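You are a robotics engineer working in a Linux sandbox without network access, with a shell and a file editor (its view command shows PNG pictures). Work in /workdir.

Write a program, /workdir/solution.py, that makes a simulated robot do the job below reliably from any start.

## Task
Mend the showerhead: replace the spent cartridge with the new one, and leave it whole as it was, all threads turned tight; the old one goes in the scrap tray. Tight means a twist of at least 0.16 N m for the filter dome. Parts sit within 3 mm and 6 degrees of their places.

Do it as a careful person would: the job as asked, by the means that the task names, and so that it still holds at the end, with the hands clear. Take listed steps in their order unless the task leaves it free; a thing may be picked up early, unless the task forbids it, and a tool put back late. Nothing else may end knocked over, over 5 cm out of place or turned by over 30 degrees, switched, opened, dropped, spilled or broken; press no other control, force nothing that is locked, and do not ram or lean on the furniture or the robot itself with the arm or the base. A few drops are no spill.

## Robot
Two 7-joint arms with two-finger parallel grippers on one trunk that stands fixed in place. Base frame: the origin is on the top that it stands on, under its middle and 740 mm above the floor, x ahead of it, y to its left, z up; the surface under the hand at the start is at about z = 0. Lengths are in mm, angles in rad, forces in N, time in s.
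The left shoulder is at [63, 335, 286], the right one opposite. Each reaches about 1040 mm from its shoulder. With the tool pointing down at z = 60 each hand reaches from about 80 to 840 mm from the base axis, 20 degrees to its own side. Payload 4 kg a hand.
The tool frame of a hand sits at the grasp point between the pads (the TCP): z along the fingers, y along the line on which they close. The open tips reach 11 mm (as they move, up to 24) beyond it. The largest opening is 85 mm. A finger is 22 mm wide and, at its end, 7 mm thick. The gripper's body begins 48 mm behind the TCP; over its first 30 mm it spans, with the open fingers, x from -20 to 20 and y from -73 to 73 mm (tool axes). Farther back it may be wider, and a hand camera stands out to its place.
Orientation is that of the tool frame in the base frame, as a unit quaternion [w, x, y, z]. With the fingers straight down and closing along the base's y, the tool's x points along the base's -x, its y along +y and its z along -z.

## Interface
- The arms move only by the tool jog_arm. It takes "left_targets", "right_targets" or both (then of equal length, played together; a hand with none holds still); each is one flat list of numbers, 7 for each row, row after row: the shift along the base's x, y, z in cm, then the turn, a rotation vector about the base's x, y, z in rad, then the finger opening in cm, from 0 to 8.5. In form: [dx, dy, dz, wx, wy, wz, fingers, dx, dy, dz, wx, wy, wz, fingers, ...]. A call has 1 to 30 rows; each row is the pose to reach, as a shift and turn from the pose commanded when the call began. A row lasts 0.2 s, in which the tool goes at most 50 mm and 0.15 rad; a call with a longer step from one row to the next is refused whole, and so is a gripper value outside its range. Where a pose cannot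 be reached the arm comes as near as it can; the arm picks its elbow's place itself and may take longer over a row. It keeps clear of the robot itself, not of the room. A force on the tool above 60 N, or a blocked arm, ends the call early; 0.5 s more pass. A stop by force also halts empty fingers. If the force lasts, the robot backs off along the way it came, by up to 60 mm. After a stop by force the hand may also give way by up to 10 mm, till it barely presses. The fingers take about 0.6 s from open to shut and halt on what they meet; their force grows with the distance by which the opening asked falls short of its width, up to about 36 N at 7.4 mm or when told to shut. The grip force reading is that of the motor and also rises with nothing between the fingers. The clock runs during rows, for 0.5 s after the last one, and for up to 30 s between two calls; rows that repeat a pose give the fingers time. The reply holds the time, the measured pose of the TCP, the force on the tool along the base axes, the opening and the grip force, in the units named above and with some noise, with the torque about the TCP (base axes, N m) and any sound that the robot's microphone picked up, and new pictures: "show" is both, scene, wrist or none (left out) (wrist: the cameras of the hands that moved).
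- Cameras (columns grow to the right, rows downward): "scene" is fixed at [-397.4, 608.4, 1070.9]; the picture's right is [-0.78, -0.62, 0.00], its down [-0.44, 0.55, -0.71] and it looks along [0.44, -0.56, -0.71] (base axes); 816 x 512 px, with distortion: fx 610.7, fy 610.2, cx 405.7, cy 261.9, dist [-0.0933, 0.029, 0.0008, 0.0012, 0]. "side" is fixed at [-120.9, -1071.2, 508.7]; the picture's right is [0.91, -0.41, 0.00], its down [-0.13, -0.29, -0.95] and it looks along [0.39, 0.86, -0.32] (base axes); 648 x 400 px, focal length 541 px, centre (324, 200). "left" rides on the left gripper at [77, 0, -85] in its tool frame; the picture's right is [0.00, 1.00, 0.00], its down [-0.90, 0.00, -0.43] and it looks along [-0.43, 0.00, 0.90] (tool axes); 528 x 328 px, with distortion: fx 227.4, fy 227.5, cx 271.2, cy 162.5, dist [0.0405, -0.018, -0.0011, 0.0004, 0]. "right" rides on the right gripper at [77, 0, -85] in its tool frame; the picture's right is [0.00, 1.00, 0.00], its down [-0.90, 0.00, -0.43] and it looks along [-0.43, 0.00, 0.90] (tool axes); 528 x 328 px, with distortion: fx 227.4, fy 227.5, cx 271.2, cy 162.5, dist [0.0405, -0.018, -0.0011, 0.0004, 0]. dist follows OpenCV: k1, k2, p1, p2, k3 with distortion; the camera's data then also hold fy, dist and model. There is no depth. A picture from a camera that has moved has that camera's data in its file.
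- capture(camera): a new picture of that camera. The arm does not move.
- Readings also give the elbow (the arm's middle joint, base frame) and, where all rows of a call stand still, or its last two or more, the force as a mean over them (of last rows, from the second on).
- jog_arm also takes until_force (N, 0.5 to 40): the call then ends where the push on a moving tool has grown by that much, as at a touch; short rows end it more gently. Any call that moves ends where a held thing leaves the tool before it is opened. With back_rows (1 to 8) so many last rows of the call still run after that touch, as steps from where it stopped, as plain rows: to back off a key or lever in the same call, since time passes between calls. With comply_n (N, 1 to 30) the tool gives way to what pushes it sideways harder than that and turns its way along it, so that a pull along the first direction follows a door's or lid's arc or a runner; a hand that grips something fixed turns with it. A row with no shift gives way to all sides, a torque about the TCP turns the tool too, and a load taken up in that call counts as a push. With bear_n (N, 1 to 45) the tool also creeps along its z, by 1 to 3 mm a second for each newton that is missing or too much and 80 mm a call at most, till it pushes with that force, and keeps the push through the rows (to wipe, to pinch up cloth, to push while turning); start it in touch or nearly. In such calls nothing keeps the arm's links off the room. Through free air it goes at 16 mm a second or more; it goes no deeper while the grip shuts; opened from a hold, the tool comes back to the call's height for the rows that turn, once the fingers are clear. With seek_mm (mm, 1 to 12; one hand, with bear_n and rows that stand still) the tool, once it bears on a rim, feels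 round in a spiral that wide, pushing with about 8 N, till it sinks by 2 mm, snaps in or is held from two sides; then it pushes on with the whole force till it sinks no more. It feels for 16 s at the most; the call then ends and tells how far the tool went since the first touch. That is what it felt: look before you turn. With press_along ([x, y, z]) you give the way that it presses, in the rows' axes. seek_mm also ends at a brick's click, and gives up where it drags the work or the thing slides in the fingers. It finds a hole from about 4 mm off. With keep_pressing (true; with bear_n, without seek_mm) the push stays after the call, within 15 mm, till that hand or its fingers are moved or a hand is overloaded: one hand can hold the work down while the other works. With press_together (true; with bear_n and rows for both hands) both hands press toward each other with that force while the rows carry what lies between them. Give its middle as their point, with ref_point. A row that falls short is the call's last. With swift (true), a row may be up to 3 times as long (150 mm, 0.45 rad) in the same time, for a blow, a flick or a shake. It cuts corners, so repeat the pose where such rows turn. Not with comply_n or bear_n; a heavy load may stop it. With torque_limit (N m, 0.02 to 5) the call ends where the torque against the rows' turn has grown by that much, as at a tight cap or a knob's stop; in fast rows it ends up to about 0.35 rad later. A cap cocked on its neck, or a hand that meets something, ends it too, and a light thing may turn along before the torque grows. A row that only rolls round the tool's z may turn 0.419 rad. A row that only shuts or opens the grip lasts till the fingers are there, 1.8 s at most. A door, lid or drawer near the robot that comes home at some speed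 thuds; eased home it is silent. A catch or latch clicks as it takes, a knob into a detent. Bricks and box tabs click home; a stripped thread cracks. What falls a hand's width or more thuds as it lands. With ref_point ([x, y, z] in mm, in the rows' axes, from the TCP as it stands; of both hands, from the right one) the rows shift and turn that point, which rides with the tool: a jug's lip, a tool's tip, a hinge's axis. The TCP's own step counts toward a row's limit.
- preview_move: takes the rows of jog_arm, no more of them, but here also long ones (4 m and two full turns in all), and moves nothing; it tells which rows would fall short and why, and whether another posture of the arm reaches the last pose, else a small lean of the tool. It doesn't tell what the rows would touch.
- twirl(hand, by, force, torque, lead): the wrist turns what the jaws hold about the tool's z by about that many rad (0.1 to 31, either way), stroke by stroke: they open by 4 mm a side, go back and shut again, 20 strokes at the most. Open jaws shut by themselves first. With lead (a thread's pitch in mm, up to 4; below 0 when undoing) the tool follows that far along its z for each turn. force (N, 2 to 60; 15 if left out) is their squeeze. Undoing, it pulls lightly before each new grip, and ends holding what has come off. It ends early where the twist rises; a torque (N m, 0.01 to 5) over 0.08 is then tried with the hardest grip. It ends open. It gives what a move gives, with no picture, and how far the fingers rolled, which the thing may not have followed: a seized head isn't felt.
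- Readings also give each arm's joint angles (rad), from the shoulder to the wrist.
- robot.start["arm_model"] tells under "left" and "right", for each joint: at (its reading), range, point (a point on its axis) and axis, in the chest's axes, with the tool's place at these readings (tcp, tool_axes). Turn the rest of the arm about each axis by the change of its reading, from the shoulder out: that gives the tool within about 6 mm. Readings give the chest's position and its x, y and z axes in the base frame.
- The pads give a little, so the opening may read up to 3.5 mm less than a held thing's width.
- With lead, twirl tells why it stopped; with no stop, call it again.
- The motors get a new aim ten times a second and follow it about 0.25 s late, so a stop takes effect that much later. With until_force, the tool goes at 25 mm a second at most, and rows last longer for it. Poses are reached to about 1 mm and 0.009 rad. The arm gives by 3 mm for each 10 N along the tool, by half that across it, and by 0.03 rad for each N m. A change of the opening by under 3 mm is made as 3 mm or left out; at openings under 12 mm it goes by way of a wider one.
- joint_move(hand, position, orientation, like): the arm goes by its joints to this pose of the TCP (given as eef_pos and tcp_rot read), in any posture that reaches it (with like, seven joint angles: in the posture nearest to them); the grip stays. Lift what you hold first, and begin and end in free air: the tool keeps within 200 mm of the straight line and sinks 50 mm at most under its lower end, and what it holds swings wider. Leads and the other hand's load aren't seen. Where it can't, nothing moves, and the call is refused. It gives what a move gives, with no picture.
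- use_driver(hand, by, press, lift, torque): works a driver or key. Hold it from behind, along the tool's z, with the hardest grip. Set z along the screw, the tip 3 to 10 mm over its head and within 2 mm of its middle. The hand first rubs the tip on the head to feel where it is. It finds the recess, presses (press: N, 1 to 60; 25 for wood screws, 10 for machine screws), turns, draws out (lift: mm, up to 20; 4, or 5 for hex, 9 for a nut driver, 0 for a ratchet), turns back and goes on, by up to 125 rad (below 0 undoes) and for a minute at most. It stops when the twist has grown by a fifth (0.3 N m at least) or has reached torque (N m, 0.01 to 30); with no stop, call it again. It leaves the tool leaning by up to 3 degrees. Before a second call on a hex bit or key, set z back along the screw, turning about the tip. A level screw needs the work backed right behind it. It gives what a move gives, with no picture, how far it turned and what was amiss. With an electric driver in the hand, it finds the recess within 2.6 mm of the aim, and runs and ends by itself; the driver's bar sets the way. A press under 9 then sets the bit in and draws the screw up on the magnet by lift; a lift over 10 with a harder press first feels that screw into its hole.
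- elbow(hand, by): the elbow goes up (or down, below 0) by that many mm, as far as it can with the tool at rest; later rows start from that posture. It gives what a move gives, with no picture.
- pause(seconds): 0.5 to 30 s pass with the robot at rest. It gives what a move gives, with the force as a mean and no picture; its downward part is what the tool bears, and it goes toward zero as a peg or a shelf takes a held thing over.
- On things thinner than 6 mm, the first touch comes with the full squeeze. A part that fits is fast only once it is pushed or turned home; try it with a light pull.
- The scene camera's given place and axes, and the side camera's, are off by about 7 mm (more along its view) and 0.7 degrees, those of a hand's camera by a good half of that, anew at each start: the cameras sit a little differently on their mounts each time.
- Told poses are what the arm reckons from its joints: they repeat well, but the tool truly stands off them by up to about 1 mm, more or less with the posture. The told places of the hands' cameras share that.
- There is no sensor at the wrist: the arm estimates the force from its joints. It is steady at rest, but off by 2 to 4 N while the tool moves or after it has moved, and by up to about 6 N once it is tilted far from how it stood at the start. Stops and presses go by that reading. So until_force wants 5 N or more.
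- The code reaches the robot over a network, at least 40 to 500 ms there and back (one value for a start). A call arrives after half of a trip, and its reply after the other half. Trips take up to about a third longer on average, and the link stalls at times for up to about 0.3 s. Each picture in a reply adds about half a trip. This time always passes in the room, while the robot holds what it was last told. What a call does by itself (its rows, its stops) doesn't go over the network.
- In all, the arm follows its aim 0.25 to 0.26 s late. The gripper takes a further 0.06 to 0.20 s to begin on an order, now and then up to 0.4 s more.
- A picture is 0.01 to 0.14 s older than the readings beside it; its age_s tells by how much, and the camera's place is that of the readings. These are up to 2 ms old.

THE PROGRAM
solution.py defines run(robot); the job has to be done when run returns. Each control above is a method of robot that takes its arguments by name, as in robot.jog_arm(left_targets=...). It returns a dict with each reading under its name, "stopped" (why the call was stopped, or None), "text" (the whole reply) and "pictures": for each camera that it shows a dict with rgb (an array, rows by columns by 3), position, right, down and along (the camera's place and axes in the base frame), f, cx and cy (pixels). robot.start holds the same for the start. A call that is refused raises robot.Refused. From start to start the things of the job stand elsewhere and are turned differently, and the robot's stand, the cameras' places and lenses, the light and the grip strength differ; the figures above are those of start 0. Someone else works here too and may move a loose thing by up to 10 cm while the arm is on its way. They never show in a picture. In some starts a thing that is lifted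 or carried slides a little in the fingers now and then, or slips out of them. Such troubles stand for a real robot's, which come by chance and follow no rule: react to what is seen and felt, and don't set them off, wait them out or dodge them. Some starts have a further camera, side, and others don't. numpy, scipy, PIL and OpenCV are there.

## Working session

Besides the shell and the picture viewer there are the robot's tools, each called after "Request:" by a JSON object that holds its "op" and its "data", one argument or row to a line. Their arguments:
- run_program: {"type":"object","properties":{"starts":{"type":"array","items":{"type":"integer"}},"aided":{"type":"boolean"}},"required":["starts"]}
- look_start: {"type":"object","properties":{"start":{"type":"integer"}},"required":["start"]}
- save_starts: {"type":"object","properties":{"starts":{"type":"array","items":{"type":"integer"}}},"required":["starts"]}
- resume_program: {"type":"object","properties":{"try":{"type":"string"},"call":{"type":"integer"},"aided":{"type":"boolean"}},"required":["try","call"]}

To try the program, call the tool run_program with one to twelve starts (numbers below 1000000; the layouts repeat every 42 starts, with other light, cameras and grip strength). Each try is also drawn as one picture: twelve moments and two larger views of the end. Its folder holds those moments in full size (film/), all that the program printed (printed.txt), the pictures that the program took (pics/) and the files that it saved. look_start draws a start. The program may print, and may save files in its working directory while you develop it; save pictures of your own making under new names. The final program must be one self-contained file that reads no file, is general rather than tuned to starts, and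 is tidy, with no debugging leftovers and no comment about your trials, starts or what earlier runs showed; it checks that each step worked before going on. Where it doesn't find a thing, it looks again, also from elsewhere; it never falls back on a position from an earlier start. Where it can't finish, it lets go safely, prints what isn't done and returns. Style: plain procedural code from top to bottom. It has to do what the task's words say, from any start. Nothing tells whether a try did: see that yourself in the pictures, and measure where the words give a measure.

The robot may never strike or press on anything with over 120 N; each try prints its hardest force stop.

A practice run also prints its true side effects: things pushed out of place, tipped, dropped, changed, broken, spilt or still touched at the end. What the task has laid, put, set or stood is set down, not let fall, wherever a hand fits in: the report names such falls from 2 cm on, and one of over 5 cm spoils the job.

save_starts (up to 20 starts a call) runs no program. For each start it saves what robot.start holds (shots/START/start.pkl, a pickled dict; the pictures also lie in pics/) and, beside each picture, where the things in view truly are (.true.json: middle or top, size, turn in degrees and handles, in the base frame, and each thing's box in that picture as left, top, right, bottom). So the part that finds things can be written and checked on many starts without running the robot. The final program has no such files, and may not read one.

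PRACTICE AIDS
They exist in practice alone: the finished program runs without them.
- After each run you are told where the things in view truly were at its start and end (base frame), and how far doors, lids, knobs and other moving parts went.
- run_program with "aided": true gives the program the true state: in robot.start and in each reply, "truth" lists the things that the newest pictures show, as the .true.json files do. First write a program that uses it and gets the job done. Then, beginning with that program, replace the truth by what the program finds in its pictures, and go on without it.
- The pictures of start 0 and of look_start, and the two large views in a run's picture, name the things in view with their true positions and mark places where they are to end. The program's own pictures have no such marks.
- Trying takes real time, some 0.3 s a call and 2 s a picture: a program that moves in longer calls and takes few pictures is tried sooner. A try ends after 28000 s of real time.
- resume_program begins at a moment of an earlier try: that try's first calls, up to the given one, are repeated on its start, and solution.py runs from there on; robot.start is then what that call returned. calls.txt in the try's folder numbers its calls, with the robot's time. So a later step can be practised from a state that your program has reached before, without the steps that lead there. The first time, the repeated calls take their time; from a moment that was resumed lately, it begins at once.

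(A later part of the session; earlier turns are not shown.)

```bash
cd /workdir && sed -n 520,1000p src/core.py
```

```text
    offset, height = apart(place, view.camera.position), view.camera.position[2] - place[2]
    if offset > max(2.2 * height, 150):
        return -1
    outlines = [(project(view.camera, points_of(name, place, piece)), shows)
                for piece, shows in appearance(name, place, view.camera)]
    if name == 'body':
        outlines += [(project(view.camera, points_of(part, seated(part, place), piece)), 0)
                     for part in now.stack for piece, _ in THINGS[part].pieces]
    pixels = np.concatenate([outline for outline, _ in outlines])
    band = max(2, int(6 * view.camera.matrix[0, 0] / np.linalg.norm(place[:3] - view.camera.position)))
    low, high = pixels.min(0) - band, pixels.max(0) + band + 1
    (left, top), (right, bottom) = np.clip([low, high], 0, usable.shape[::-1]).astype(int)
    in_frame = (right - left) * (bottom - top) / np.prod(high - low)
    if in_frame < (0.25 if apart(place, view.tool[0]) < 30 else 0.6):  # what is between the fingers looms large
        return -1
    inside, whole = np.zeros((2, bottom - top, right - left), np.uint8)
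    for outline, shows in outlines:
        fill(inside, outline - (left, top), shows)
        fill(whole, outline - (left, top), 1)
    usable, colour = usable[top:bottom, left:right], view.colour[thing.colour][top:bottom, left:right]
    wider = cv2.dilate(whole, disc(band))
    within, around, amiss = usable & (inside == 1), usable & (wider > whole), usable & (inside == 2)
    if within.sum() < np.clip(0.5 * (inside == 1).sum(), 12, 600) or around.sum() < 12:
        return -1
    against = colour[around].mean() + colour[amiss].sum() / (amiss.sum() + 5)
    if name == 'dome' and place[4] == 0 and offset < 2 * (height - thing.height / 2):
        against += 0.25 - 0.35 * shows_inlet(view, place)
    unseen = 1 - in_frame * usable[wider > 0].mean()
    return max(float(colour[within].mean() - against - caution * unseen), -0.9)


def likely_spots(view, name, usable):
    """A few spots on the table where a patch of a thing's colour and size shows."""
    thing = THINGS[name]
    height = {'body': 9, 'dome': 40}.get(name, thing.height / 2)
    pixels = project(view.camera, GROUND + [0, 0, height])
    colour = view.colour[thing.colour] * usable
    if name == 'cap':
        colour = cv2.dilate(colour, disc(4))  # from above, its colour is only a thin rim
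    colour = sample(colour, pixels)
    reach = round(thing.radius / CELL)
    core, wide = (cv2.filter2D(colour, -1, disc(r) / disc(r).sum()) for r in (reach, 2 * reach))
    response = (core - wide) * now.top
    peaks = np.argwhere((response == ndimage.maximum_filter(response, reach + 2)) & (response > 0.15))
    return [GROUND[tuple(peak)] for peak in sorted(peaks, key=lambda peak: -response[tuple(peak)])[:5]]


def ways_to_rest(name, xy):
    if name == 'body':
        return [resting(name, xy)]
    if name == 'tray':
        return [resting(name, xy, heading=heading) for heading in HEADINGS[:12]]
    floor = TRAY_FLOOR if 'tray' in now.places and in_tray(xy) else 0
    on_end = (0, np.pi) if name == 'cap' else (0,)
    on_side, off_centre = ((QUARTER, NOSE_DOWN), 20) if name == 'dome' else ((QUARTER,), 3)
    return ([resting(name, xy, floor, 0, tilt) for tilt in on_end]
            + [resting(name, xy + offset, floor, np.arctan2(offset[1], offset[0]), tilt)
               for tilt in on_side for offset in circle(off_centre, 0, 12)])


def ring_edge(view, name, place, reach):
    """Pixels on an upright thing's crisp circle, sought within `reach` of where it should be."""
    radius, z = THINGS[name].ring
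    offsets = np.arange(-reach, reach + 0.1, 0.25)
    spokes = np.stack([points_of(name, place, circle(radius + offset, z, 72)) for offset in offsets], 1)
    pixels = project(view.camera, spokes)
    profile = sample(view.darkness if name == 'dome' else view.warmth, pixels)
    fall = -ndimage.gaussian_filter(profile, (0.7, 3), (0, 1), mode=('wrap', 'nearest'))
    spoke, steepest = np.arange(72), fall.argmax(1)
    edge, strength = pixels[spoke, steepest], fall[spoke, steepest]
    clear = view.past_hand if name in ('cap', 'dome') else view.clear
    return edge[(steepest > 0) & (steepest < len(offsets) - 1) & (sample(clear, edge) > 0.99)
                & (strength > max(0.3 * np.percentile(strength, 75), 1e-3))]


def ring_misses(camera, name, place, edge):
    radius, z = THINGS[name].ring
    return apart(back_project(camera, edge, place[2] - THINGS[name].height / 2 + z), place) - radius


def pinpoint(view, name, place):
    """An upright thing's place, fitted to its crisp circle; None if the circle isn't there."""
    for reach in (5, 2):
        edge = ring_edge(view, name, place, reach)
        if len(edge) < 24:
            return None
        fit = least_squares(lambda xy: ring_misses(view.camera, name, np.r_[xy, place[2:]], edge),
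                            place[:2], loss='cauchy', f_scale=0.6)
        place = np.r_[fit.x, place[2:]]
    return place if (abs(fit.fun) < 1.0).sum() >= 24 else None


def sprawls(view, name, place, usable):
    """Whether the patch of colour under a find reaches far beyond it, as at the corner of something large."""
    patches, _ = ndimage.label(usable & (view.colour[THINGS[name].colour] > 0.5))
    outline = covered_by(view, {name: place})
    patch = patches == np.bincount(patches[outline & (patches > 0)], minlength=1).argmax()
    return (patch & ~outline).sum() > 1.5 * outline.sum()


def doubt(name, place, views, usable):
    """How much it speaks against a find that it lies where it cannot, or where something else was before."""
    refuted = any(other == name and apart(place, spot) < 20 for other, spot in now.refuted)
    in_body = name != 'body' and 'body' in standing_about() and apart(place, now.places['body']) < 48
    unsure = len(views) == 1 and (on_map(now.to_unknown, place) < 0 or sprawls(views[0], name, place, usable[0]))
    return 1.0 * (in_body or not on_map(now.top, place)) + 0.3 * refuted + 0.3 * unsure


def recognise(views, name, thorough):
    """Look for a thing in some views: (agreement, place), the agreement -1 if its place is out of sight."""
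    others = {other: place_of(other) for other in accounted_for()
              if other not in (name, 'tray') and not (name == 'body' and other in now.stack)}
    colour = THINGS[name].colour
    usable = [view.clear & ~covered_by(view, others) | view.past_hand & (view.colour[colour] > 0.5) & (colour in VIVID)
              for view in views]

    def score(place, caution=0):
        values = np.array([agreement(view, name, place, mask, caution) for view, mask in zip(views, usable)])
        values = values[values > -1]
        if not len(values):
            return -1
        return values.mean() + 0.04 * (len(values) - 1) - 0.08 * (place[4] > 0)

    def fitted(place):
        shifts = [np.r_[shift, 0, 0] for shift in circle(6, 0, 8)[:4]]
        turns = [np.array([0, 0, 0, 0.25, 0])] if name == 'tray' or 0 < place[4] < np.pi else []
        return climb(score, place, shifts + turns)

    fits = []
    if name in standing_about():
        if score(now.places[name]) == -1:
            return -1, None
        value, place = fitted(now.places[name])
        fits.append((value + 0.1, place))
    if thorough or not fits or fits[0][0] < 0.6:
        guesses = [place for view, mask in zip(views, usable)
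                   for spot in likely_spots(view, name, mask) for place in ways_to_rest(name, spot)]
        guesses.sort(key=lambda place: -score(place, 1))
        places = [fitted(place)[1] for tilt, count in ((0, 3 * len(views)), (QUARTER, 4), (NOSE_DOWN, 4), (np.pi, 2))
                  for place in [guess for guess in guesses if guess[4] == tilt][:count]]
        finds = [(score(place, 1 / len(views)), place) for place in places]
        fits += [(max(value - doubt(name, place, views, usable) - 0.2 * (not thorough), 0), place)
                 for value, place in finds
                 if not any(rival > value and apart(place, other) < 20 for rival, other in finds)]
    return max(fits, key=lambda fit: fit[0], default=(0, None))


def chart(view):
    """Add the table top and the open floor that a view shows to the map."""
    pixels = project(view.camera, GROUND)
    near = apart(GROUND, view.camera.position) < 2 * view.camera.position[2]
    upright = {name: place_of(name) for name in accounted_for() if place_of(name)[4] == 0}
    known = view.clear & covered_by(view, upright)
    now.table |= near & (sample(view.table, pixels) > 0.9)
    now.open |= near & (sample(view.table | view.beyond | known, pixels) > 0.9)

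    robot = np.min([apart(GROUND, spot) for spot in [(0, 0), *now.shoulder.values()]], axis=0) < 85
    patches, _ = ndimage.label(ndimage.binary_opening(now.open | robot, disc(1)))
    free = ndimage.binary_closing(patches == np.bincount(patches[patches > 0]).argmax(), disc(4))
    room = np.zeros(free.shape, np.uint8)
    fill(room, np.argwhere(free | now.visited)[:, ::-1], 1)
    now.to_unknown = ndimage.distance_transform_edt(free) * CELL - 8
    now.to_wall = ndimage.distance_transform_edt(room) * CELL - 8
    table = ndimage.binary_opening(now.table, disc(1))
    now.top = ndimage.distance_transform_edt(ndimage.distance_transform_edt(~table) * CELL < 80) * CELL > 75
    now.to_edge = ndimage.distance_transform_edt(now.top & free) * CELL


def on_map(field, points):
    cells = np.round((points[..., :2] - GROUND[0, 0, :2]) / CELL).astype(int)
    return field[tuple(np.moveaxis(np.clip(cells, 0, np.array(field.shape) - 1), -1, 0))]


def foreground(view):
    """A view without the pixels in which something large and unknown on the map may show."""
    unknown = now.to_unknown < 0
    unknown &= ndimage.binary_dilation(ndimage.binary_erosion(unknown, disc(8)), disc(14))
    rows, columns = np.nonzero(view.clear & ~view.table)
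    clear = view.clear.copy()
    for z in np.arange(0, min(TALL, view.camera.position[2]), 25):
        clear[rows, columns] &= ~on_map(unknown, back_project(view.camera, np.c_[columns, rows], z))
    return SimpleNamespace(**{**vars(view), 'clear': clear})


def observe(hand, wanted=None):
    """Take a picture and bring the places of the things in it up to date; `view.seen` names them."""
    view = develop(snapshot(hand))
    view.seen = {'body'} if now.holder else set()
    for name in list(now.places):
        if name in now.stack or is_held(name) or name in view.seen or (now.holder and name != wanted):
            continue
        value, place = recognise([view], name, name == wanted)
        if -1 < value < 0.5 and name in (NEW, 'dome'):  # these blend with a pale thing behind them
            second = recognise([foreground(view)], name, name == wanted)
            value, place = second if second[0] > value else (value, place)
        if value >= 0.5:
            close = np.linalg.norm(place[:3] - view.camera.position) < 330
            exact = pinpoint(view, name, place) if close and place[4] == 0 and THINGS[name].ring else None
            now.places[name] = place if exact is None else exact
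            now.lost.discard(name)
            view.seen.add(name)
        elif value > -1 and name == wanted and name not in now.lost:
            refute(name)
        elif value > 0.15 and name == wanted:
            now.hunches.append((value, place))
    chart(view)
    return view


def pad_mount(views):
    """The shift of a hand's camera on its mount, from the edges of its own dark pads."""
    light = np.max([tones(view.picture['rgb'])[..., 2] for view in views], axis=0)
    light = np.minimum(light, np.median(light[:190]) - 0.3)
    position, axes = views[0].tool
    half = views[0].opening / 2
    ends, backs = box(np.arange(-8, 9, 2), (-half, half), (7.5,)), box((-11,), (-half, half), np.arange(-22, 5, 3))
    edges = np.r_[ends, backs]
    outward = np.r_[np.tile([0, 0, 1.5], (len(ends), 1)), np.tile([-1.2, 0, 0], (len(backs), 1))]
    points = position + np.stack([edges + outward, edges - outward]) @ axes.T
    camera = camera_of(views[0].picture, np.zeros(6))
    shift = np.zeros(3)
    for step, count in ((1, 14), (0.2, 7)):
        shifts = shift + box(*[step * np.arange(-count, count + 1)] * 3)
        outside, inside = sample(light, project(camera, points[:, None] - (shifts @ camera.axes.T)[:, None]))
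        shift = shifts[(outside - inside).mean(1).argmax()]
    return np.r_[shift, 0, 0, 0]


def fit_mount(views, rings):
    """Refine a camera's mount from views of the showerhead's circles. Tells whether they agree."""
    hand, first = views[0].hand, views[0]
    start = now.mount[hand]
    pads = first.tool[0] + box((-11,), (-42.5, 42.5), (-20, 7.5)) @ first.tool[1].T
    pad_pixels = project(camera_of(first.picture, start), pads)
    guess = np.r_[start, now.places['body'][:2]]

    def misses(values):
        cameras = [camera_of(view.picture, values[:6]) for view in views]
        parts = [ring_misses(cameras[index], name, resting(name, values[6:], floor), edge) / 0.6
                 for index, name, floor, edge in edges]
        return np.concatenate([*parts, (project(cameras[0], pads) - pad_pixels).ravel(), values[3:6] / 0.007])

    for reach in (6, 3, 2):
        for view in views:
            view.camera = camera_of(view.picture, guess[:6])
        edges = [(index, name, floor, ring_edge(view, name, resting(name, guess[6:], floor), reach))
                 for index, view in enumerate(views) for name, floor in rings]
        if min(len(edge) for *_, edge in edges) < 20:
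            return False
        fit = least_squares(misses, guess, loss='soft_l1', x_scale=[1, 1, 1, 0.004, 0.004, 0.004, 1, 1])
        guess = fit.x
    if np.median(abs(fit.fun)) > 0.9:
        return False
    now.mount[hand], now.places['body'][:2] = guess[:6], guess[6:]
    return True


# ---------------------------------------------------------------- planning

def hand_shape(opening, held=None):
    """Upright drums (x, y, z, radius, depth) round the hand and what it holds, in the tool's frame."""
    half, tip = opening / 2, fingertip(opening)
    finger = np.array([(6, half + 3, tip - 5, 5), (-6, half + 3, tip - 5, 5), (0, half + 8, tip - 28, 12),
                       (0, 0.55 * half + 30, -45, 20), (0, 0.3 * half + 38, -78, 20), (58, 28, -152, 22)])
    balls = np.r_[finger, finger * [1, -1, 1, 1],
                  [(0, 0, -90, 40), (0, 0, -135, 40), (0, 0, -185, 42), (0, 0, -245, 44), (0, 0, -WRIST, 55),
                   (82, 0, -97, 22), (55, 0, -110, 12), (-45, 0, -92, 20), (-45, 0, -115, 20)]]
    shape = np.c_[balls, balls[:, 3]]
    if held:
        shape = np.r_[shape, np.c_[held.rims[::2], np.tile([3, held.leeway], (len(held.rims[::2]), 1))]]
    return shape


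def arm_balls(hand, stances, opening, held=None):
    """Balls (x, y, z, radius) round the hand, what it holds and the forearm, which may swing, for each stance."""
    shape, joints = hand_shape(opening, held), posture(hand, stances)[0]
    centres = shape[:, :3] @ attitude(stances).transpose(0, 2, 1) + stances[:, None, :3]
    wrist = wrists(stances)
    elbow = now.shoulder[hand] + UPPER_ARM * tipped(-side(hand) * joints[:, 0], joints[:, 1])[:, :, 2]
    forearm = wrist[:, None] + (elbow - wrist)[:, None] * np.linspace(0.2, 1, 5)[:, None]
    radii = np.tile(np.r_[shape[:, 3], np.linspace(55, 80, 5)], (len(stances), 1))
    return np.dstack([np.concatenate([centres, forearm], 1), radii])


def between_arms(balls, others):
    """The least gap between each of one arm's sets of balls and each of the other's."""
    flat, flat_others = balls.reshape(-1, 4), others.reshape(-1, 4)
    spans = cdist(flat[:, :3], flat_others[:, :3]) - flat[:, 3:] - flat_others[:, 3]
    return spans.reshape(*balls.shape[:2], *others.shape[:2]).min((1, 3))


def crowding(hand, stances, others):
    """The cost of a hand's rising from each of its stances, beside each stance of the other hand."""
    beside = arm_balls(other_than(hand), others, THINGS['body'].girth)
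    gap = np.min([between_arms(arm_balls(hand, stances + rise * UP, 63), beside) for rise in (0, 35, 70)], axis=0)
    own, other = (np.arctan2(wrist[:, 1], wrist[:, 0]) for wrist in (wrists(stances), wrists(others)))
    crossed = side(hand) * (own[:, None] - other) < 0
    return np.where(gap < 5, np.inf, np.interp(gap, (5, 9, 30), (6, 2.5, 0)) + 4 * crossed)


def obstacles(ignore=()):
    """What stands on the table, as level capsules (x0, y0, x1, y1, radius, top)."""
    capsules = MAST + [(*shoulder[:2], *shoulder[:2], 52, np.inf) for shoulder in now.shoulder.values()]
    for name in set(standing_about()) - set(ignore):
        place, thing = now.places[name], THINGS[name]
        if name == 'tray':
            corners = points_of(name, place, box((-71, 71), (-51, 51), (0,))[[0, 1, 3, 2, 0]])[:, :2]
            capsules += [(*one, *other, 4, thing.height) for one, other in zip(corners, corners[1:])]
        elif name == 'body':
            capsules += [(*place[:2], *place[:2], radius, z) for radius, z in ((55, 14), (44, 30), (28, top_of(name)))]
        else:
            inset = min(thing.radius, thing.height) / 2
            ends = points_of(name, place, box((0,), (0,), (inset, thing.height - inset)))[:, :2]
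            capsules.append((*ends[0], *ends[1], thing.radius, top_of(name)))
    return np.array(capsules)


def gaps(points, capsules):
    """The level distance from each point to each capsule."""
    offset, along = points[..., None, :2] - capsules[:, :2], capsules[:, 2:4] - capsules[:, :2]
    share = np.clip((offset * along).sum(-1) / np.maximum((along ** 2).sum(-1), 1e-9), 0, 1)
    return np.linalg.norm(offset - share[..., None] * along, axis=-1) - capsules[:, 4]


def least_height(stances, shape, margin, ignore=(), extra=()):
    """The lowest z at which the hand is clear, also of some extra capsules, for the other values of each stance."""
    centres = shape[:, :3] @ attitude(stances).transpose(0, 2, 1) + stances[:, None, :3] * [1, 1, 0]
    reach, capsules = shape[:, 3] + margin - now.waived, np.array([*obstacles(ignore), *extra])
    below = np.where(gaps(centres, capsules) < reach[:, None], capsules[:, 5], 0).max(-1)
    below = np.where(on_map(now.to_unknown, centres) < reach, np.maximum(below, TALL), below)
    below = np.where(on_map(now.to_wall, centres) < reach, np.inf, below)
    return (below + shape[:, 4] - centres[..., 2]).max(-1)


def route(hand, goal, other_at=None, start=None, held=None):
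    """A clear path for a hand to a stance, low if it carries a part; None if there is none.

    Where the other hand is, where this one starts and what it holds are as they are now, unless given.
    """
    start = stance_of(hand) if start is None else start
    held = now.held if now.held and now.held.hand == hand else held
    opening = THINGS[held.name].girth if held else max(width(hand), now.opening[hand])
    shape = hand_shape(opening, held)
    other = other_than(hand)
    beside = arm_balls(other, (stance_of(other) if other_at is None else other_at)[None], width(other))
    knuckles = [(x, y, x, y, radius, z + radius / 2) for x, y, z, radius in beside[0] if held and z < 120]
    detours = [np.zeros(3)] + [offset for radius in (70, 150, 250) for offset in circle(radius, 0, 8)]
    best, least, cruise = None, np.inf, 0 if held else 170
    for detour in detours:
        via = (start + goal) / 2 + np.r_[detour, 0, 0]
        for corners in ([start, via, goal], [start, np.r_[via[:3], start[3:]], np.r_[via[:3], goal[3:]], goal]):
            path = subdivide(corners, 10, 0.1)
            floor = least_height(path, shape, 18)
            narrow = floor > np.maximum(path[:, 2], TALL - 90)
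            floor = np.maximum(np.where(narrow, 0, floor), least_height(path, shape, 4, extra=knuckles)) + 6
            way = np.r_[0, np.cumsum(np.maximum(apart(path[1:], path[:-1]), 60 * abs(np.diff(path[:, 3]))))]
            floor[np.logical_and.accumulate(np.isinf(floor)) & (way < 25)] = start[2]  # a tight spot may be left
            if held:
                path[:, 2] = min(start[2], goal[2])
            else:
                floor = np.maximum(floor, np.minimum(cruise, np.minimum(start[2] + way, goal[2] + way[-1] - way)))
            if floor.max() > HIGH + 40:
                continue
            slopes = floor - 1.5 * np.maximum(abs(way[:, None] - way) - 10, 0)
            path[:, 2] = np.maximum(path[:, 2], slopes.max(1))
            joints, strain = posture(hand, path[1:])
            if np.isinf(strain[2:]).any() or abs(np.diff(joints, axis=0)).max(initial=0) > 0.7:
                continue
            gap = between_arms(arm_balls(hand, path, opening, held), beside)[:, 0]
            if gap.min() < min(0, gap[0] - 5):
                continue
            cost = way[-1] + 30 * narrow.sum() + (3 if held else 1) * path[:, 2].max()
            if cost < least:
                best, least = np.r_[path, [goal]], cost
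            if not detour.any() and not narrow.any() and path[:, 2].max() < max(start[2], goal[2], cruise) + 15:
                return best
    return best


def travel(hand, goal):
    path = route(hand, goal)
    if path is None:
        raise Mishap(f'there is no clear way for the {hand} hand')
    if glide(hand, path, touch=14 if now.waived else None):
        raise Mishap(f'the {hand} hand met something on its way')


def previews_well(paths):
    """Whether the hands can follow their paths, one after the other, without meeting a stop or the robot."""
    targets = {}
    for turn, (hand, path) in enumerate(paths.items()):
        rows = subdivide([stance_of(hand), *path], 10, 0.05)
        progress = np.clip(np.linspace(0, len(paths), 31)[1:] - turn, 0, 1)
        targets.update(rows_to(hand, rows[np.round(progress * (len(rows) - 1)).astype(int)]))
    try:
        return 'fall short' not in now.robot.preview_move(**targets)['text']
    except now.robot.Refused:
        return False


def rise_to(hand, height):
    """Go straight up to a height or, where the arm would get stuck on the way, half as far as it can."""
    stance = stance_of(hand)
    for z in np.arange(height, stance[2] + 5, -15):
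        above = np.r_[stance[:2], z, stance[3:]]
        if previews_well({hand: [above]}):
            glide(hand, [above if z == height else (stance + above) / 2])
            return


def park(hand):
    """Fold an arm away, high up and as far out to its own side as the room allows. Tells whether it could."""
    if hand in now.parked:
        return True
    mind_elbow(hand)
    for angle in side(hand) * np.radians(np.arange(100, -61, -20)):
        stance = np.r_[now.shoulder[hand][:2] + 290 * np.array([np.cos(angle), np.sin(angle)]), HIGH, angle, 0]
        if least_height(stance[None], hand_shape(WIDE), 30)[0] < HIGH:
            path = route(hand, stance)
            if path is not None and previews_well({hand: path}):
                for first in range(0, len(path), 30):
                    glide(hand, path[first:first + 30], step=45)
                    mind_elbow(hand)
                now.parked.add(hand)
                return True
    return False


def make_way_for(hand):
    other = other_than(hand)
    if not (other == now.holder or park(other) or (park(hand) and park(other))):
        raise Mishap(f'there is no room to park the {other} arm')
    now.parked.discard(hand)
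    mind_elbow(hand)


def aimed(hand, points, headings, lean, offset):
    """Stances that put a point of the tool's frame on any of `points`, with any of the headings."""
    stances = np.array([(*point[:3], heading, lean) for point in points for heading in headings], float)
    stances[:, :3] -= attitude(stances) @ offset
    bearing = azimuth(hand, wrists(stances))
    stances[:, 3] = bearing + wrapped(stances[:, 3] - bearing)
    return stances


def ranked(hand, stances, rise, shape, ignore=(), costs=0):
    """Those stances that are clear, and within reach up to `rise` above, best first, with their costs.

    Stances that have been tried before cost more, so that a second try differs from the first.
    """
    costs = costs + np.maximum(posture(hand, stances)[1], posture(hand, stances + rise * UP)[1])
    stances, costs = stances[np.isfinite(costs)], costs[np.isfinite(costs)]
    if len(stances):
        for margin, penalty in ((4, np.inf), (12, 2), (25, 1)):
            costs = costs + np.where(least_height(stances, shape, margin, ignore) > stances[:, 2], penalty, 0)
        costs += 0.15 * abs(stances[:, 3] - stance_of(hand)[3])
        costs += sum(3 * (abs(stances - old) < [8, 8, 8, 0.4, 0.1]).all(1) for owner, old in now.tried if owner == hand)
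        if now.holder:
            costs += crowding(hand, stances, stance_of(now.holder)[None])[:, 0]
    return [(costs[index], stances[index]) for index in np.argsort(costs) if np.isfinite(costs[index])]


def varied(choices):
    """The best few of some ranked stances, leaving out those that are much like a better one."""
    kept = []
    for _, stance in choices:
        if len(kept) < 12 and all(apart(stance, old) > 30 or abs(stance[3] - old[3]) > 0.4 for old in kept):
            kept.append(stance)
    return kept


def first_workable(hand, choices, rise):
    """The first of the ranked stances that the hand can come down to from `rise` above.

    A held part is carried over tall things only if no low way leads to any of them.
    """
    high_ways = []
    for stance in varied(choices):
        make_way_for(hand)
        path = route(hand, stance + rise * UP)
        if path is not None and previews_well({hand: [*path, stance]}):
```

```bash
cd /workdir && sed -n 1000,1460p src/core.py
```

```text
        if path is not None and previews_well({hand: [*path, stance]}):
            if not now.held or path[:, 2].max() < TALL - 50:
                return stance
            high_ways.append(stance)
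    return high_ways[0] if high_ways else None


def span_for(name):
    """The opening with which the fingers come down round a thing."""
    return WIDE if name in now.askew or name == now.by_ends else THINGS[name].girth + 22


def hover_for(name, goal):
    """How far above its place at the goal a carried part clears everything there."""
    thing = THINGS[name]
    walls = {'body': thing.entry - thing.seat, 'tray': THINGS['tray'].height - TRAY_FLOOR, 'table': 0}
    return walls[goal] + thing.slide + 8


def hold_for(name, place, stance):
    """How a part at `place` sits in a hand that closes on it in `stance`, squared and centred by the jaws."""
    thing, axes = THINGS[name], attitude(stance)
    tilt = QUARTER if place[4] == NOSE_DOWN else place[4]  # a quarter turn lets it settle on its foot, too
    turn = axes.T @ tipped(stance[3], np.copysign(tilt, np.cos(place[3] - stance[3])))
    middle = (place[:3] - stance[:3]) @ axes * [1, 0, 1]
    return SimpleNamespace(name=name, lean=stance[4], tilt=tilt, leeway=thing.slide, middle=middle, axis=turn[:, 2],
                           rims=middle + drum(thing.radius, -thing.height / 2, thing.height / 2) @ turn.T)


def lowest_pinch(lean):
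    """How near to a floor the pads can take hold without the fingertips touching it."""
    return 3 + 8 * np.cos(lean) + 11 * abs(np.sin(lean))


def grasps(hand, name, headings, lean):
    """Ranked stances for taking a thing where it is, and how far above them the hand looks first."""
    thing, place = THINGS[name], place_of(name)
    along = thing.pinch if place[4] == 0 else max(min(thing.pinch, thing.height / 2), lowest_pinch(1))
    reach, off_centre = fingertip(thing.girth) - 8, np.array([0, -15, 12] if lies_long(name) else [0])
    if name == now.by_ends:  # the tips stop short of the nipple or the neck
        along, reach, off_centre = BARREL / 2, fingertip(BARREL) + 11, np.zeros(1)
    pinches = points_of(name, place, box((0,), (0,), along + off_centre))
    floor = THINGS['body'].height if name in now.stack else place[2] - half_height(name, place[4])
    lowest, deepest = max(pinches[0, 2], floor + lowest_pinch(lean)), top_of(name) - PALM - 9
    if name != 'body' or 'dome' in now.stack:
        lowest = max(lowest, deepest)
    elif deepest > lowest and abs(lean) < 0.8:  # only a leaning hand gets at the collar past a tall load
        return [], 0
    stances = aimed(hand, pinches + [0, 0, lowest - pinches[0, 2]], headings, lean, np.array([0, 0, reach]))
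    rise = max(top_of(name) + 33 - stances[0, 2], 45)
    shape, costs = hand_shape(span_for(name)), np.repeat(abs(off_centre) / 8, len(headings))
    return ranked(hand, stances, rise, shape, [name, 'body'] if name in now.stack else [name], costs), rise


def braces(name):
    """Ways for one hand to hold the body by its collar while the other pulls a part off it, the best first."""
    options = []
    bearings = [np.arctan2(*now.places[thing][[1, 0]]) for thing in ('tray', 'body')]
    for hand in HANDS:
        pulls = [take for lean in LEANS[:5] for take in grasps(other_than(hand), name, HEADINGS, lean)[0]]
        blocks_tray = side(hand) * (bearings[0] - bearings[1]) > 0
        for lean in (0.85, 0.95, -0.9, -1.2) if pulls else ():
            holds, rise = grasps(hand, 'body', HEADINGS, lean)
            if holds:
                pulling, holding = (np.array([stance for _, stance in takes]) for takes in (pulls, holds))
                costs = crowding(other_than(hand), pulling, holding)
                costs += [[cost + 1.5 * blocks_tray] for cost, _ in pulls]
                options += [SimpleNamespace(cost=cost + column.min(), hand=hand, stance=stance, rise=rise,
                                            pull=pulling[column.argmin()])
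                            for (cost, stance), column in zip(holds, costs.T) if np.isfinite(column.min())]
    return sorted(options, key=lambda option: option.cost)


def releases(hand, hold, pitch, targets, goal):
    """Ranked stances for putting a held part, pitched by so much, on a target (x, y, floor, cost)."""
    tilt = abs(hold.tilt - abs(pitch))
    middles = [resting(hold.name, target, target[2] + 0.5, tilt=tilt) for target in targets]
    stances = aimed(hand, middles, HEADINGS, hold.lean + pitch, hold.middle)
    shape = hand_shape(THINGS[hold.name].girth + 16, SimpleNamespace(rims=hold.rims, leeway=-1))
    ignore = [hold.name, 'body'] if goal == 'body' else [hold.name]
    costs = np.repeat(np.array(targets)[:, 3], len(HEADINGS))
    if tilt and goal == 'table':  # lay it where a hand can lean toward its top, to stand it up
        axis = attitude(stances) @ hold.axis
        regrasps = np.c_[stances[:, :3], np.arctan2(axis[:, 1], axis[:, 0]), np.full(len(axis), 0.8)]
        cramped = least_height(regrasps, hand_shape(WIDE), 20, [hold.name]) > regrasps[:, 2]
        costs += 20 * (cramped | np.isinf([posture(each, regrasps)[1] for each in HANDS]).all(0))
    return ranked(hand, stances, hover_for(hold.name, goal), shape, ignore, costs)


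def free_spots(name, taker):
    """Targets on the open table from which the hand `taker` can take a part again, the best first.

    A good spot is easy to reach, near the showerhead, and away from edges, later carries and the other arm.
    """
    spots = GROUND[::4, ::4].reshape(-1, 3)
    radius, body = THINGS[name].radius, now.places['body']
    spots = spots[on_map(now.to_edge, spots) > radius + 20]
    room = np.minimum(gaps(spots, obstacles([name])).min(1), on_map(now.to_unknown, spots)) - radius
    strain = np.max([posture(taker, np.c_[spots[:, :2], np.full(len(spots), z), azimuth(taker, spots),
                                          np.zeros(len(spots))])[1] for z in (25, 140)], axis=0)
    lanes = [(*body[:2], *now.places[end][:2], 20, 0) for end in (NEW, 'tray') if end != name]
    ways = np.linspace(place_of(name)[:3], spots, 12)[2:]
    costs = (strain + apart(spots, body) / 90 + 6 * ramp(-room, -85, -25)
             + 3 * ramp(-on_map(now.to_edge, spots), -120, -40) + 4 * ramp(-side(taker) * spots[:, 1], 220, 320)
             + 4 * ramp(-on_map(now.to_unknown, ways).min(0), -70, -20)
             + 2 * (SPENT in now.stack and name != SPENT) * ramp(-apart(spots, body), -200, -150)
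             + 1.5 * ramp(-gaps(spots, np.array(lanes)).min(1), -radius - 50, -radius)
             + sum(3 * ramp(-apart(spots, stance_of(hand)), -200, -130) for hand in now.parked - {taker}))
    costs[(room < 25) | (apart(spots, now.places['tray']) < 75)] = np.inf
    chosen = []
    for index in np.argsort(costs)[:np.isfinite(costs).sum()]:
        if len(chosen) < 60 and all(apart(spots[index], other) > 45 for other in chosen):
            chosen.append(np.r_[spots[index], costs[index]])
    return chosen


def targets_at(name, goal):
    if goal == 'body':
        return [np.r_[now.places['body'][:2], THINGS[name].seat, 0]]
    if goal == 'tray':
        points = points_of('tray', now.places['tray'], box((0, -25, 25), (0,), (TRAY_FLOOR,)))
        return list(np.c_[points, (0, 0.5, 0.5)])
    taker = now.worker
    if name == SPENT:
        taker = min(HANDS, key=lambda hand: abs(apart(now.places['tray'], now.shoulder[hand]) - 400))
    return free_spots(name, taker)


def leads_on(hand, name, grasp, pitch, goal, other_at=None):
    """Whether a part that is taken with this grasp can be carried to the goal, past the other arm."""
    hold = hold_for(name, place_of(name), grasp)
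    start = grasp + hover_for(name, 'body' if name in now.stack else 'table') * UP
    targets = targets_at(name, goal)
    puts = varied(targets and releases(hand, hold, pitch, targets, goal))
    return any(route(hand, put + hover_for(name, goal) * UP, other_at, start, hold) is not None for put in puts[:6])


def styles(name, goal):
    """The ways to take and turn a part, as (hands, headings, lean, pitch, cost)."""
    heading, tilt = place_of(name)[3:]
    hands = [hand for hand in HANDS if hand != now.holder]
    if goal == 'body' or (name in now.stack and name not in now.askew and not now.holder):
        return [([now.worker], HEADINGS, 0, 0, 0)] if tilt == 0 else []
    if tilt == 0:
        return [(hands, HEADINGS, lean, 0, 0) for lean in LEANS]
    ways = [(hands, [heading, heading + np.pi], lean, 0, 0 if goal == 'tray' else 50) for lean in LEANS]
    for lean in (0.45, 0.6, 0.8):
        ways.append((hands, [heading] if tilt < 2 else HEADINGS, lean, -QUARTER, 0))
        ways.append((hands, [heading + np.pi] if tilt < 2 else HEADINGS, lean - QUARTER, QUARTER, 0))
    return ways


def plan_move(name, goal):
    """A hand, a grasp and a pitch with which a part can be taken to the goal in one go, or None."""
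    targets, moves = targets_at(name, goal), []
    for hands, headings, lean, pitch, cost in styles(name, goal) if targets else []:
        for hand in hands:
            takes, rise = grasps(hand, name, headings, lean)
            puts = takes and releases(hand, hold_for(name, place_of(name), takes[0][1]), pitch, targets, goal)
            if puts:
                moves.append((cost + takes[0][0] + puts[0][0] + 1.5 * (hand != now.worker),
                              hand, takes, rise, puts, pitch))
    for _, hand, takes, rise, puts, pitch in sorted(moves, key=lambda move: move[0])[:8]:
        grasp = first_workable(hand, takes, rise)
        if grasp is None or not leads_on(hand, name, grasp, pitch, goal):
            continue
        if first_workable(hand, puts, hover_for(name, goal)) is not None:
            return SimpleNamespace(hand=hand, grasp=grasp, rise=rise, pitch=pitch, goal=goal)
    return None


# ---------------------------------------------------------------- finding things

def survey():
    """Look all round from a high spot for each hand; learn the cameras, the table and what is on it."""
    for hand in HANDS:
        now.visited |= apart(GROUND, stance_of(hand)) < 50
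        rise_to(hand, HIGH)
    views = []
    for hand in HANDS:
        start = stance_of(hand)
        spot = np.r_[max(start[0] - 130, 270), start[1], HIGH, 0, 0]
        spot[3] = azimuth(hand, spot)
        now.visited |= apart(GROUND, spot) < 140
        roll = np.r_[0, 0, 0, np.copysign(2.1, start[3] - spot[3]), 0]
        glide(hand, [spot + roll])
        own = [snapshot(hand)]
        glide(hand, [spot])
        mind_elbow(hand)
        own.append(snapshot(hand))
        glide(hand, [spot - roll])
        own.append(snapshot(hand))
        now.tone[hand] = table_tone([view.picture for view in own])
        now.mount[hand] = pad_mount(own)
        views += [develop(view) for view in own]
    for view in views:
        chart(view)
    for name in ('tray', 'body', NEW):
        value, place = recognise(views, name, True)
        now.places[name] = place if value >= 0.5 else resting(name, now.places.get('body', (200, 0)))
        if value < 0.5:
            lose(name)
    for view in views:
        chart(view)


def look_at(spot, distance, wanted, turn_round=False):
    """Bring a hand to this distance from a spot on the table and observe; None if neither hand gets there."""
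    for hand in sorted(HANDS, key=lambda hand: hand in now.parked):
        stances = np.concatenate([aimed(hand, [(*spot[:2], 0)], HEADINGS, lean, np.array([0, 0, distance]))
                                  for lean in (0, -0.4, 0.4, -0.7)])
        alike = 4 * turn_round * (np.cos(stances[:, 3] - stance_of(hand)[3]) > 0)
        stance = first_workable(hand, ranked(hand, stances, 0, hand_shape(WIDE), costs=alike), 0)
        if stance is not None:
            now.opening[hand] = WIDE
            now.tried.append((hand, stance))
            travel(hand, stance)
            return observe(hand, wanted)
    return None


def shows_seated(view, name):
    """Whether a view shows a part sitting squarely in the showerhead. Notes how far a cartridge stands proud."""
    thing, body = THINGS[name], now.places['body']
    face = np.array([circle(radius, thing.ring[1]) for radius in ((18.5, 19.3, 20) if name == 'cap' else (14,))])
    fits = []
    for proud in range(0, 33, 4) if name in (NEW, SPENT) else [0]:
        place = resting(name, body, thing.seat + proud)
        exact = pinpoint(view, name, place)
        if exact is not None and apart(exact, place) < 4.5:
            colour = sample(view.colour[thing.colour], project(view.camera, points_of(name, exact, face)))
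            shows = shows_inlet(view, exact) if name == 'dome' else colour.max(0).mean()
            snug = abs(ring_misses(view.camera, name, exact, ring_edge(view, name, exact, 2))) < 0.7
            if shows > 0.4 and (name in now.stack or snug.mean() > 0.75):
                fits.append((snug.sum() - 4 * apart(exact, place), proud))
    if fits:
        now.proud[name] = max(fits)[1] if max(fits)[1] > 4 else 0
    return bool(fits)


def may_sit(name):
    """Whether the showerhead is ready to take this part."""
    return now.stack == {SPENT: [], NEW: [], 'cap': now.stack[:1], 'dome': now.stack[:2]}.get(name)


def spotted(name, spots, distance):
    """Look for a lost thing from above these spots. Tells whether it was seen, on the table or in its seat."""
    for index, spot in enumerate(spot for spot in spots if on_map(now.to_wall, spot) > 0):
        view = look_at(spot, distance, name, turn_round=index > 0)
        if view and name in now.lost and may_sit(name) and 'body' in view.seen and shows_seated(view, name):
            now.stack.append(name)
            now.lost.remove(name)
        if name not in now.lost:
            return True
    return False


def search(name):
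    """Look for a lost thing from above where it last was, then farther round, then closely at what was like it.

    A part that was over the showerhead and shows nowhere near it is first felt for on top of it.
    """
    last = now.places[name][:3] * [1, 1, 0]
    now.hunches = []
    if spotted(name, [last, last], 210) or spotted(name, last + circle(180, 0, 4), 260):
        return
    if may_sit(name) and apart(last, now.places['body']) < 80 and now.felt_for.count(name) < 3:
        now.felt_for.append(name)
        count_askew(name)
    elif not spotted(name, last + circle(400, 0, 8), 260):
        now.hunches.sort(key=lambda hunch: -hunch[0])
        if not spotted(name, [place for _, place in now.hunches[:4]], max(top_of(name) + 40, 90)):
            raise Impasse(f'the {name} is nowhere to be seen')


def inspect():
    """Look down on the showerhead, to make sure of its place and of the loose part on top of it."""
    view = look_at(now.places['body'], 210, 'body')
    if view is None or 'body' not in view.seen:
        lose('body')
        return
    now.in_doubt = False
    if now.stack and not now.askew and now.still_to_undo <= 0 and not shows_seated(view, now.stack[-1]):
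        lose(now.stack[-1])


# ---------------------------------------------------------------- taking and putting

def close_on(hand, name):
    set_fingers(hand, THINGS[name].girth - 9)
    excess = width(hand) - THINGS[name].girth
    if excess < -4 or (excess > 4 and name not in now.askew):
        if name in now.askew or name not in now.stack:
            refute(name)
        raise Mishap(f'the fingers did not close on the {name}')


def come_down(hand, stance, name):
    """Lower the open hand round a thing, in two stages so that the second mends the first."""
    if any(glide(hand, [stage], step=5, touch=10) for stage in (stance + 12 * UP, stance)) and name not in now.askew:
        raise Mishap(f'the hand met something on its way down to the {name}')


def look_before(name, hand, stance, rise):
    """Hover over a planned stance and look. Returns the stance corrected, or None if it is to be planned anew."""
    anchor = 'body' if name in now.stack else name
    planned = place_of(name).copy()
    travel(hand, stance + rise * UP)
    view = observe(hand, anchor)
    if anchor not in view.seen:
        lose(anchor)
        return None
    if name in now.stack and name not in now.askew and not shows_seated(view, name):
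        lose(name)
        return None
    change = place_of(name) - planned
    if np.linalg.norm(change[:3]) > 8 or change[4] or abs(wrapped(change[3])) * planned[4] > 0.25:
        return None
    return stance + np.r_[change[:3], 0, 0]


def close_round(name, hand, grasp, rise):
    """Look, come down and close on a thing. Returns its place, or None if the grasp is to be planned anew."""
    anchor = 'body' if name in now.stack else name
    now.opening[hand] = span_for(name)
    grasp = look_before(name, hand, grasp, rise)
    if grasp is None:
        return None
    place = place_of(name).copy()
    now.tried.append((hand, grasp))
    come_down(hand, grasp, name)
    alarm = f'the {name} is no longer between the fingers'
    if grasp[4] < 0.5 and now.troubles.count(alarm) < 3:  # else the close view is no use, and the grip's width decides
        if anchor not in observe(hand).seen or apart(place_of(name), place) > 7:
            raise Mishap(alarm)
    close_on(hand, name)
    return place


def take(name, move):
    """Carry out a planned grasp. Tells whether the part is in the hand; if not, it is to be planned anew."""
    hand = move.hand
    place = close_round(name, hand, move.grasp, move.rise)
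    if place is None:
        return False
    start = stance_of(hand)
    now.held = hold_for(name, place, start)
    now.held.hand, now.held.pitch = hand, move.pitch
    if name not in now.stack:
        glide(hand, [start + hover_for(name, 'table') * UP], step=12)
        return True
    clear = start + (hover_for(name, 'body') - now.proud.get(name, 0)) * UP
    play = 8 if name in now.askew else 3.5  # gripping a part that lies askew nudges the body
    unstack(name)
    if not now.holder:
        lift_off(start, play)
    glide(hand, [clear], step=4 if now.holder else 20)
    return True


def lift_off(start, play):
    """Begin to lift the gripped part off the showerhead, making sure that the body stays put within `play`."""
    hand, name, body = now.held.hand, now.held.name, now.places['body']
    for rise in (12, 20, 28):
        glide(hand, [start + rise * UP], step=6)
        exact = pinpoint(develop(snapshot(hand)), 'body', body)
        if exact is None or apart(exact, body) > play:
            feel_down(hand, start, 2)
            now.held = None
            now.stack.append(name)
            now.stuck.add(name)
            raise Mishap(f'the body came up with the {name}')
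    now.places['body'] = exact


def plan_brace(name, goal):
    """The best of the braces that both hands can take up, and from which the part can be carried off; or None."""
    for brace in braces(name)[:30]:
        hand, puller = brace.hand, other_than(brace.hand)
        make_way_for(hand)
        lead, follow = route(hand, brace.stance + brace.rise * UP), route(puller, brace.pull + 70 * UP, brace.stance)
        if lead is None or follow is None:
            continue
        if (previews_well({hand: [*lead, brace.stance], puller: [*follow, brace.pull]})
                and any(leads_on(puller, name, brace.pull, 0, end, brace.stance) for end in (goal, 'table'))):
            return brace
    return None


def hold_body(name, goal):
    """Grip the body's collar with one hand, so that the other can pull a part off. Tells whether there was a way."""
    brace = plan_brace(name, goal)
    if brace:
        now.tried.append((brace.hand, brace.stance))
        now.opening[brace.hand] = span_for('body')
        travel(brace.hand, brace.stance + brace.rise * UP)
        come_down(brace.hand, brace.stance, 'body')
        close_on(brace.hand, 'body')
        now.holder = brace.hand
    return brace is not None


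def release_body():
    if now.holder:
        hand = now.holder
        set_fingers(hand, span_for('body'))
        now.holder = None
        make_way_for(hand)
        rise_to(hand, 170)


def let_go():
    """Open the fingers and rise clear of the part."""
    hand, name, middle = now.held.hand, now.held.name, held_place()
    stance, tilt = stance_of(hand), abs(now.held.tilt - abs(now.held.pitch))
    axis = attitude(stance) @ now.held.axis
    heading = np.arctan2(axis[1], axis[0]) if tilt else 0
    now.places[name] = resting(name, middle, TRAY_FLOOR * in_tray(middle), heading, tilt)
    now.held = None
    set_fingers(hand, width(hand) + 16)
    glide(hand, [np.r_[stance[:2], max(top_of(name) + 33, stance[2] + 45), stance[3:]]], step=20)
    set_fingers(hand, WIDE)


def carry_over(goal):
    """Carry the held part over its goal, looking again on arrival; returns the stance that puts it there."""
    hand, name = now.held.hand, now.held.name
    rise = hover_for(name, goal)
    for _ in range(4):
        targets = targets_at(name, goal)
        release = first_workable(hand, targets and releases(hand, now.held, now.held.pitch, targets, goal), rise)
        if release is None:
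            break
        before = now.places.get(goal, release).copy()
        travel(hand, release + rise * UP)
        view = observe(hand, goal)
        if goal in now.lost or (goal == 'body' and goal not in view.seen):
            break
        shift = now.places.get(goal, release)[:2] - before[:2]
        floor = least_height(release[None], hand_shape(width(hand), now.held), 2, [goal] if goal == 'body' else [])
        if floor[0] < release[2] + now.held.leeway + 2 and np.linalg.norm(shift) < 8:
            now.tried.append((hand, release))
            return release + np.r_[shift, 0, 0, 0]
    raise Mishap(f'found no way to put the {name} on the {goal}')


def set_down(goal):
    """Stand the held part on the table or in the tray."""
    hand, name = now.held.hand, now.held.name
    release = carry_over(goal)
    if not feel_down(hand, release, 30):
        raise Mishap(f'the {name} did not come to rest')
    if stance_of(hand)[2] > release[2] + now.held.leeway + 2:
        raise Mishap(f'the {name} came down on something')
    let_go()
    if name not in observe(hand, name).seen:
        lose(name)


def insert():
    """Lower the held part into its seat in the showerhead, feeling for the way in if it catches."""
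```

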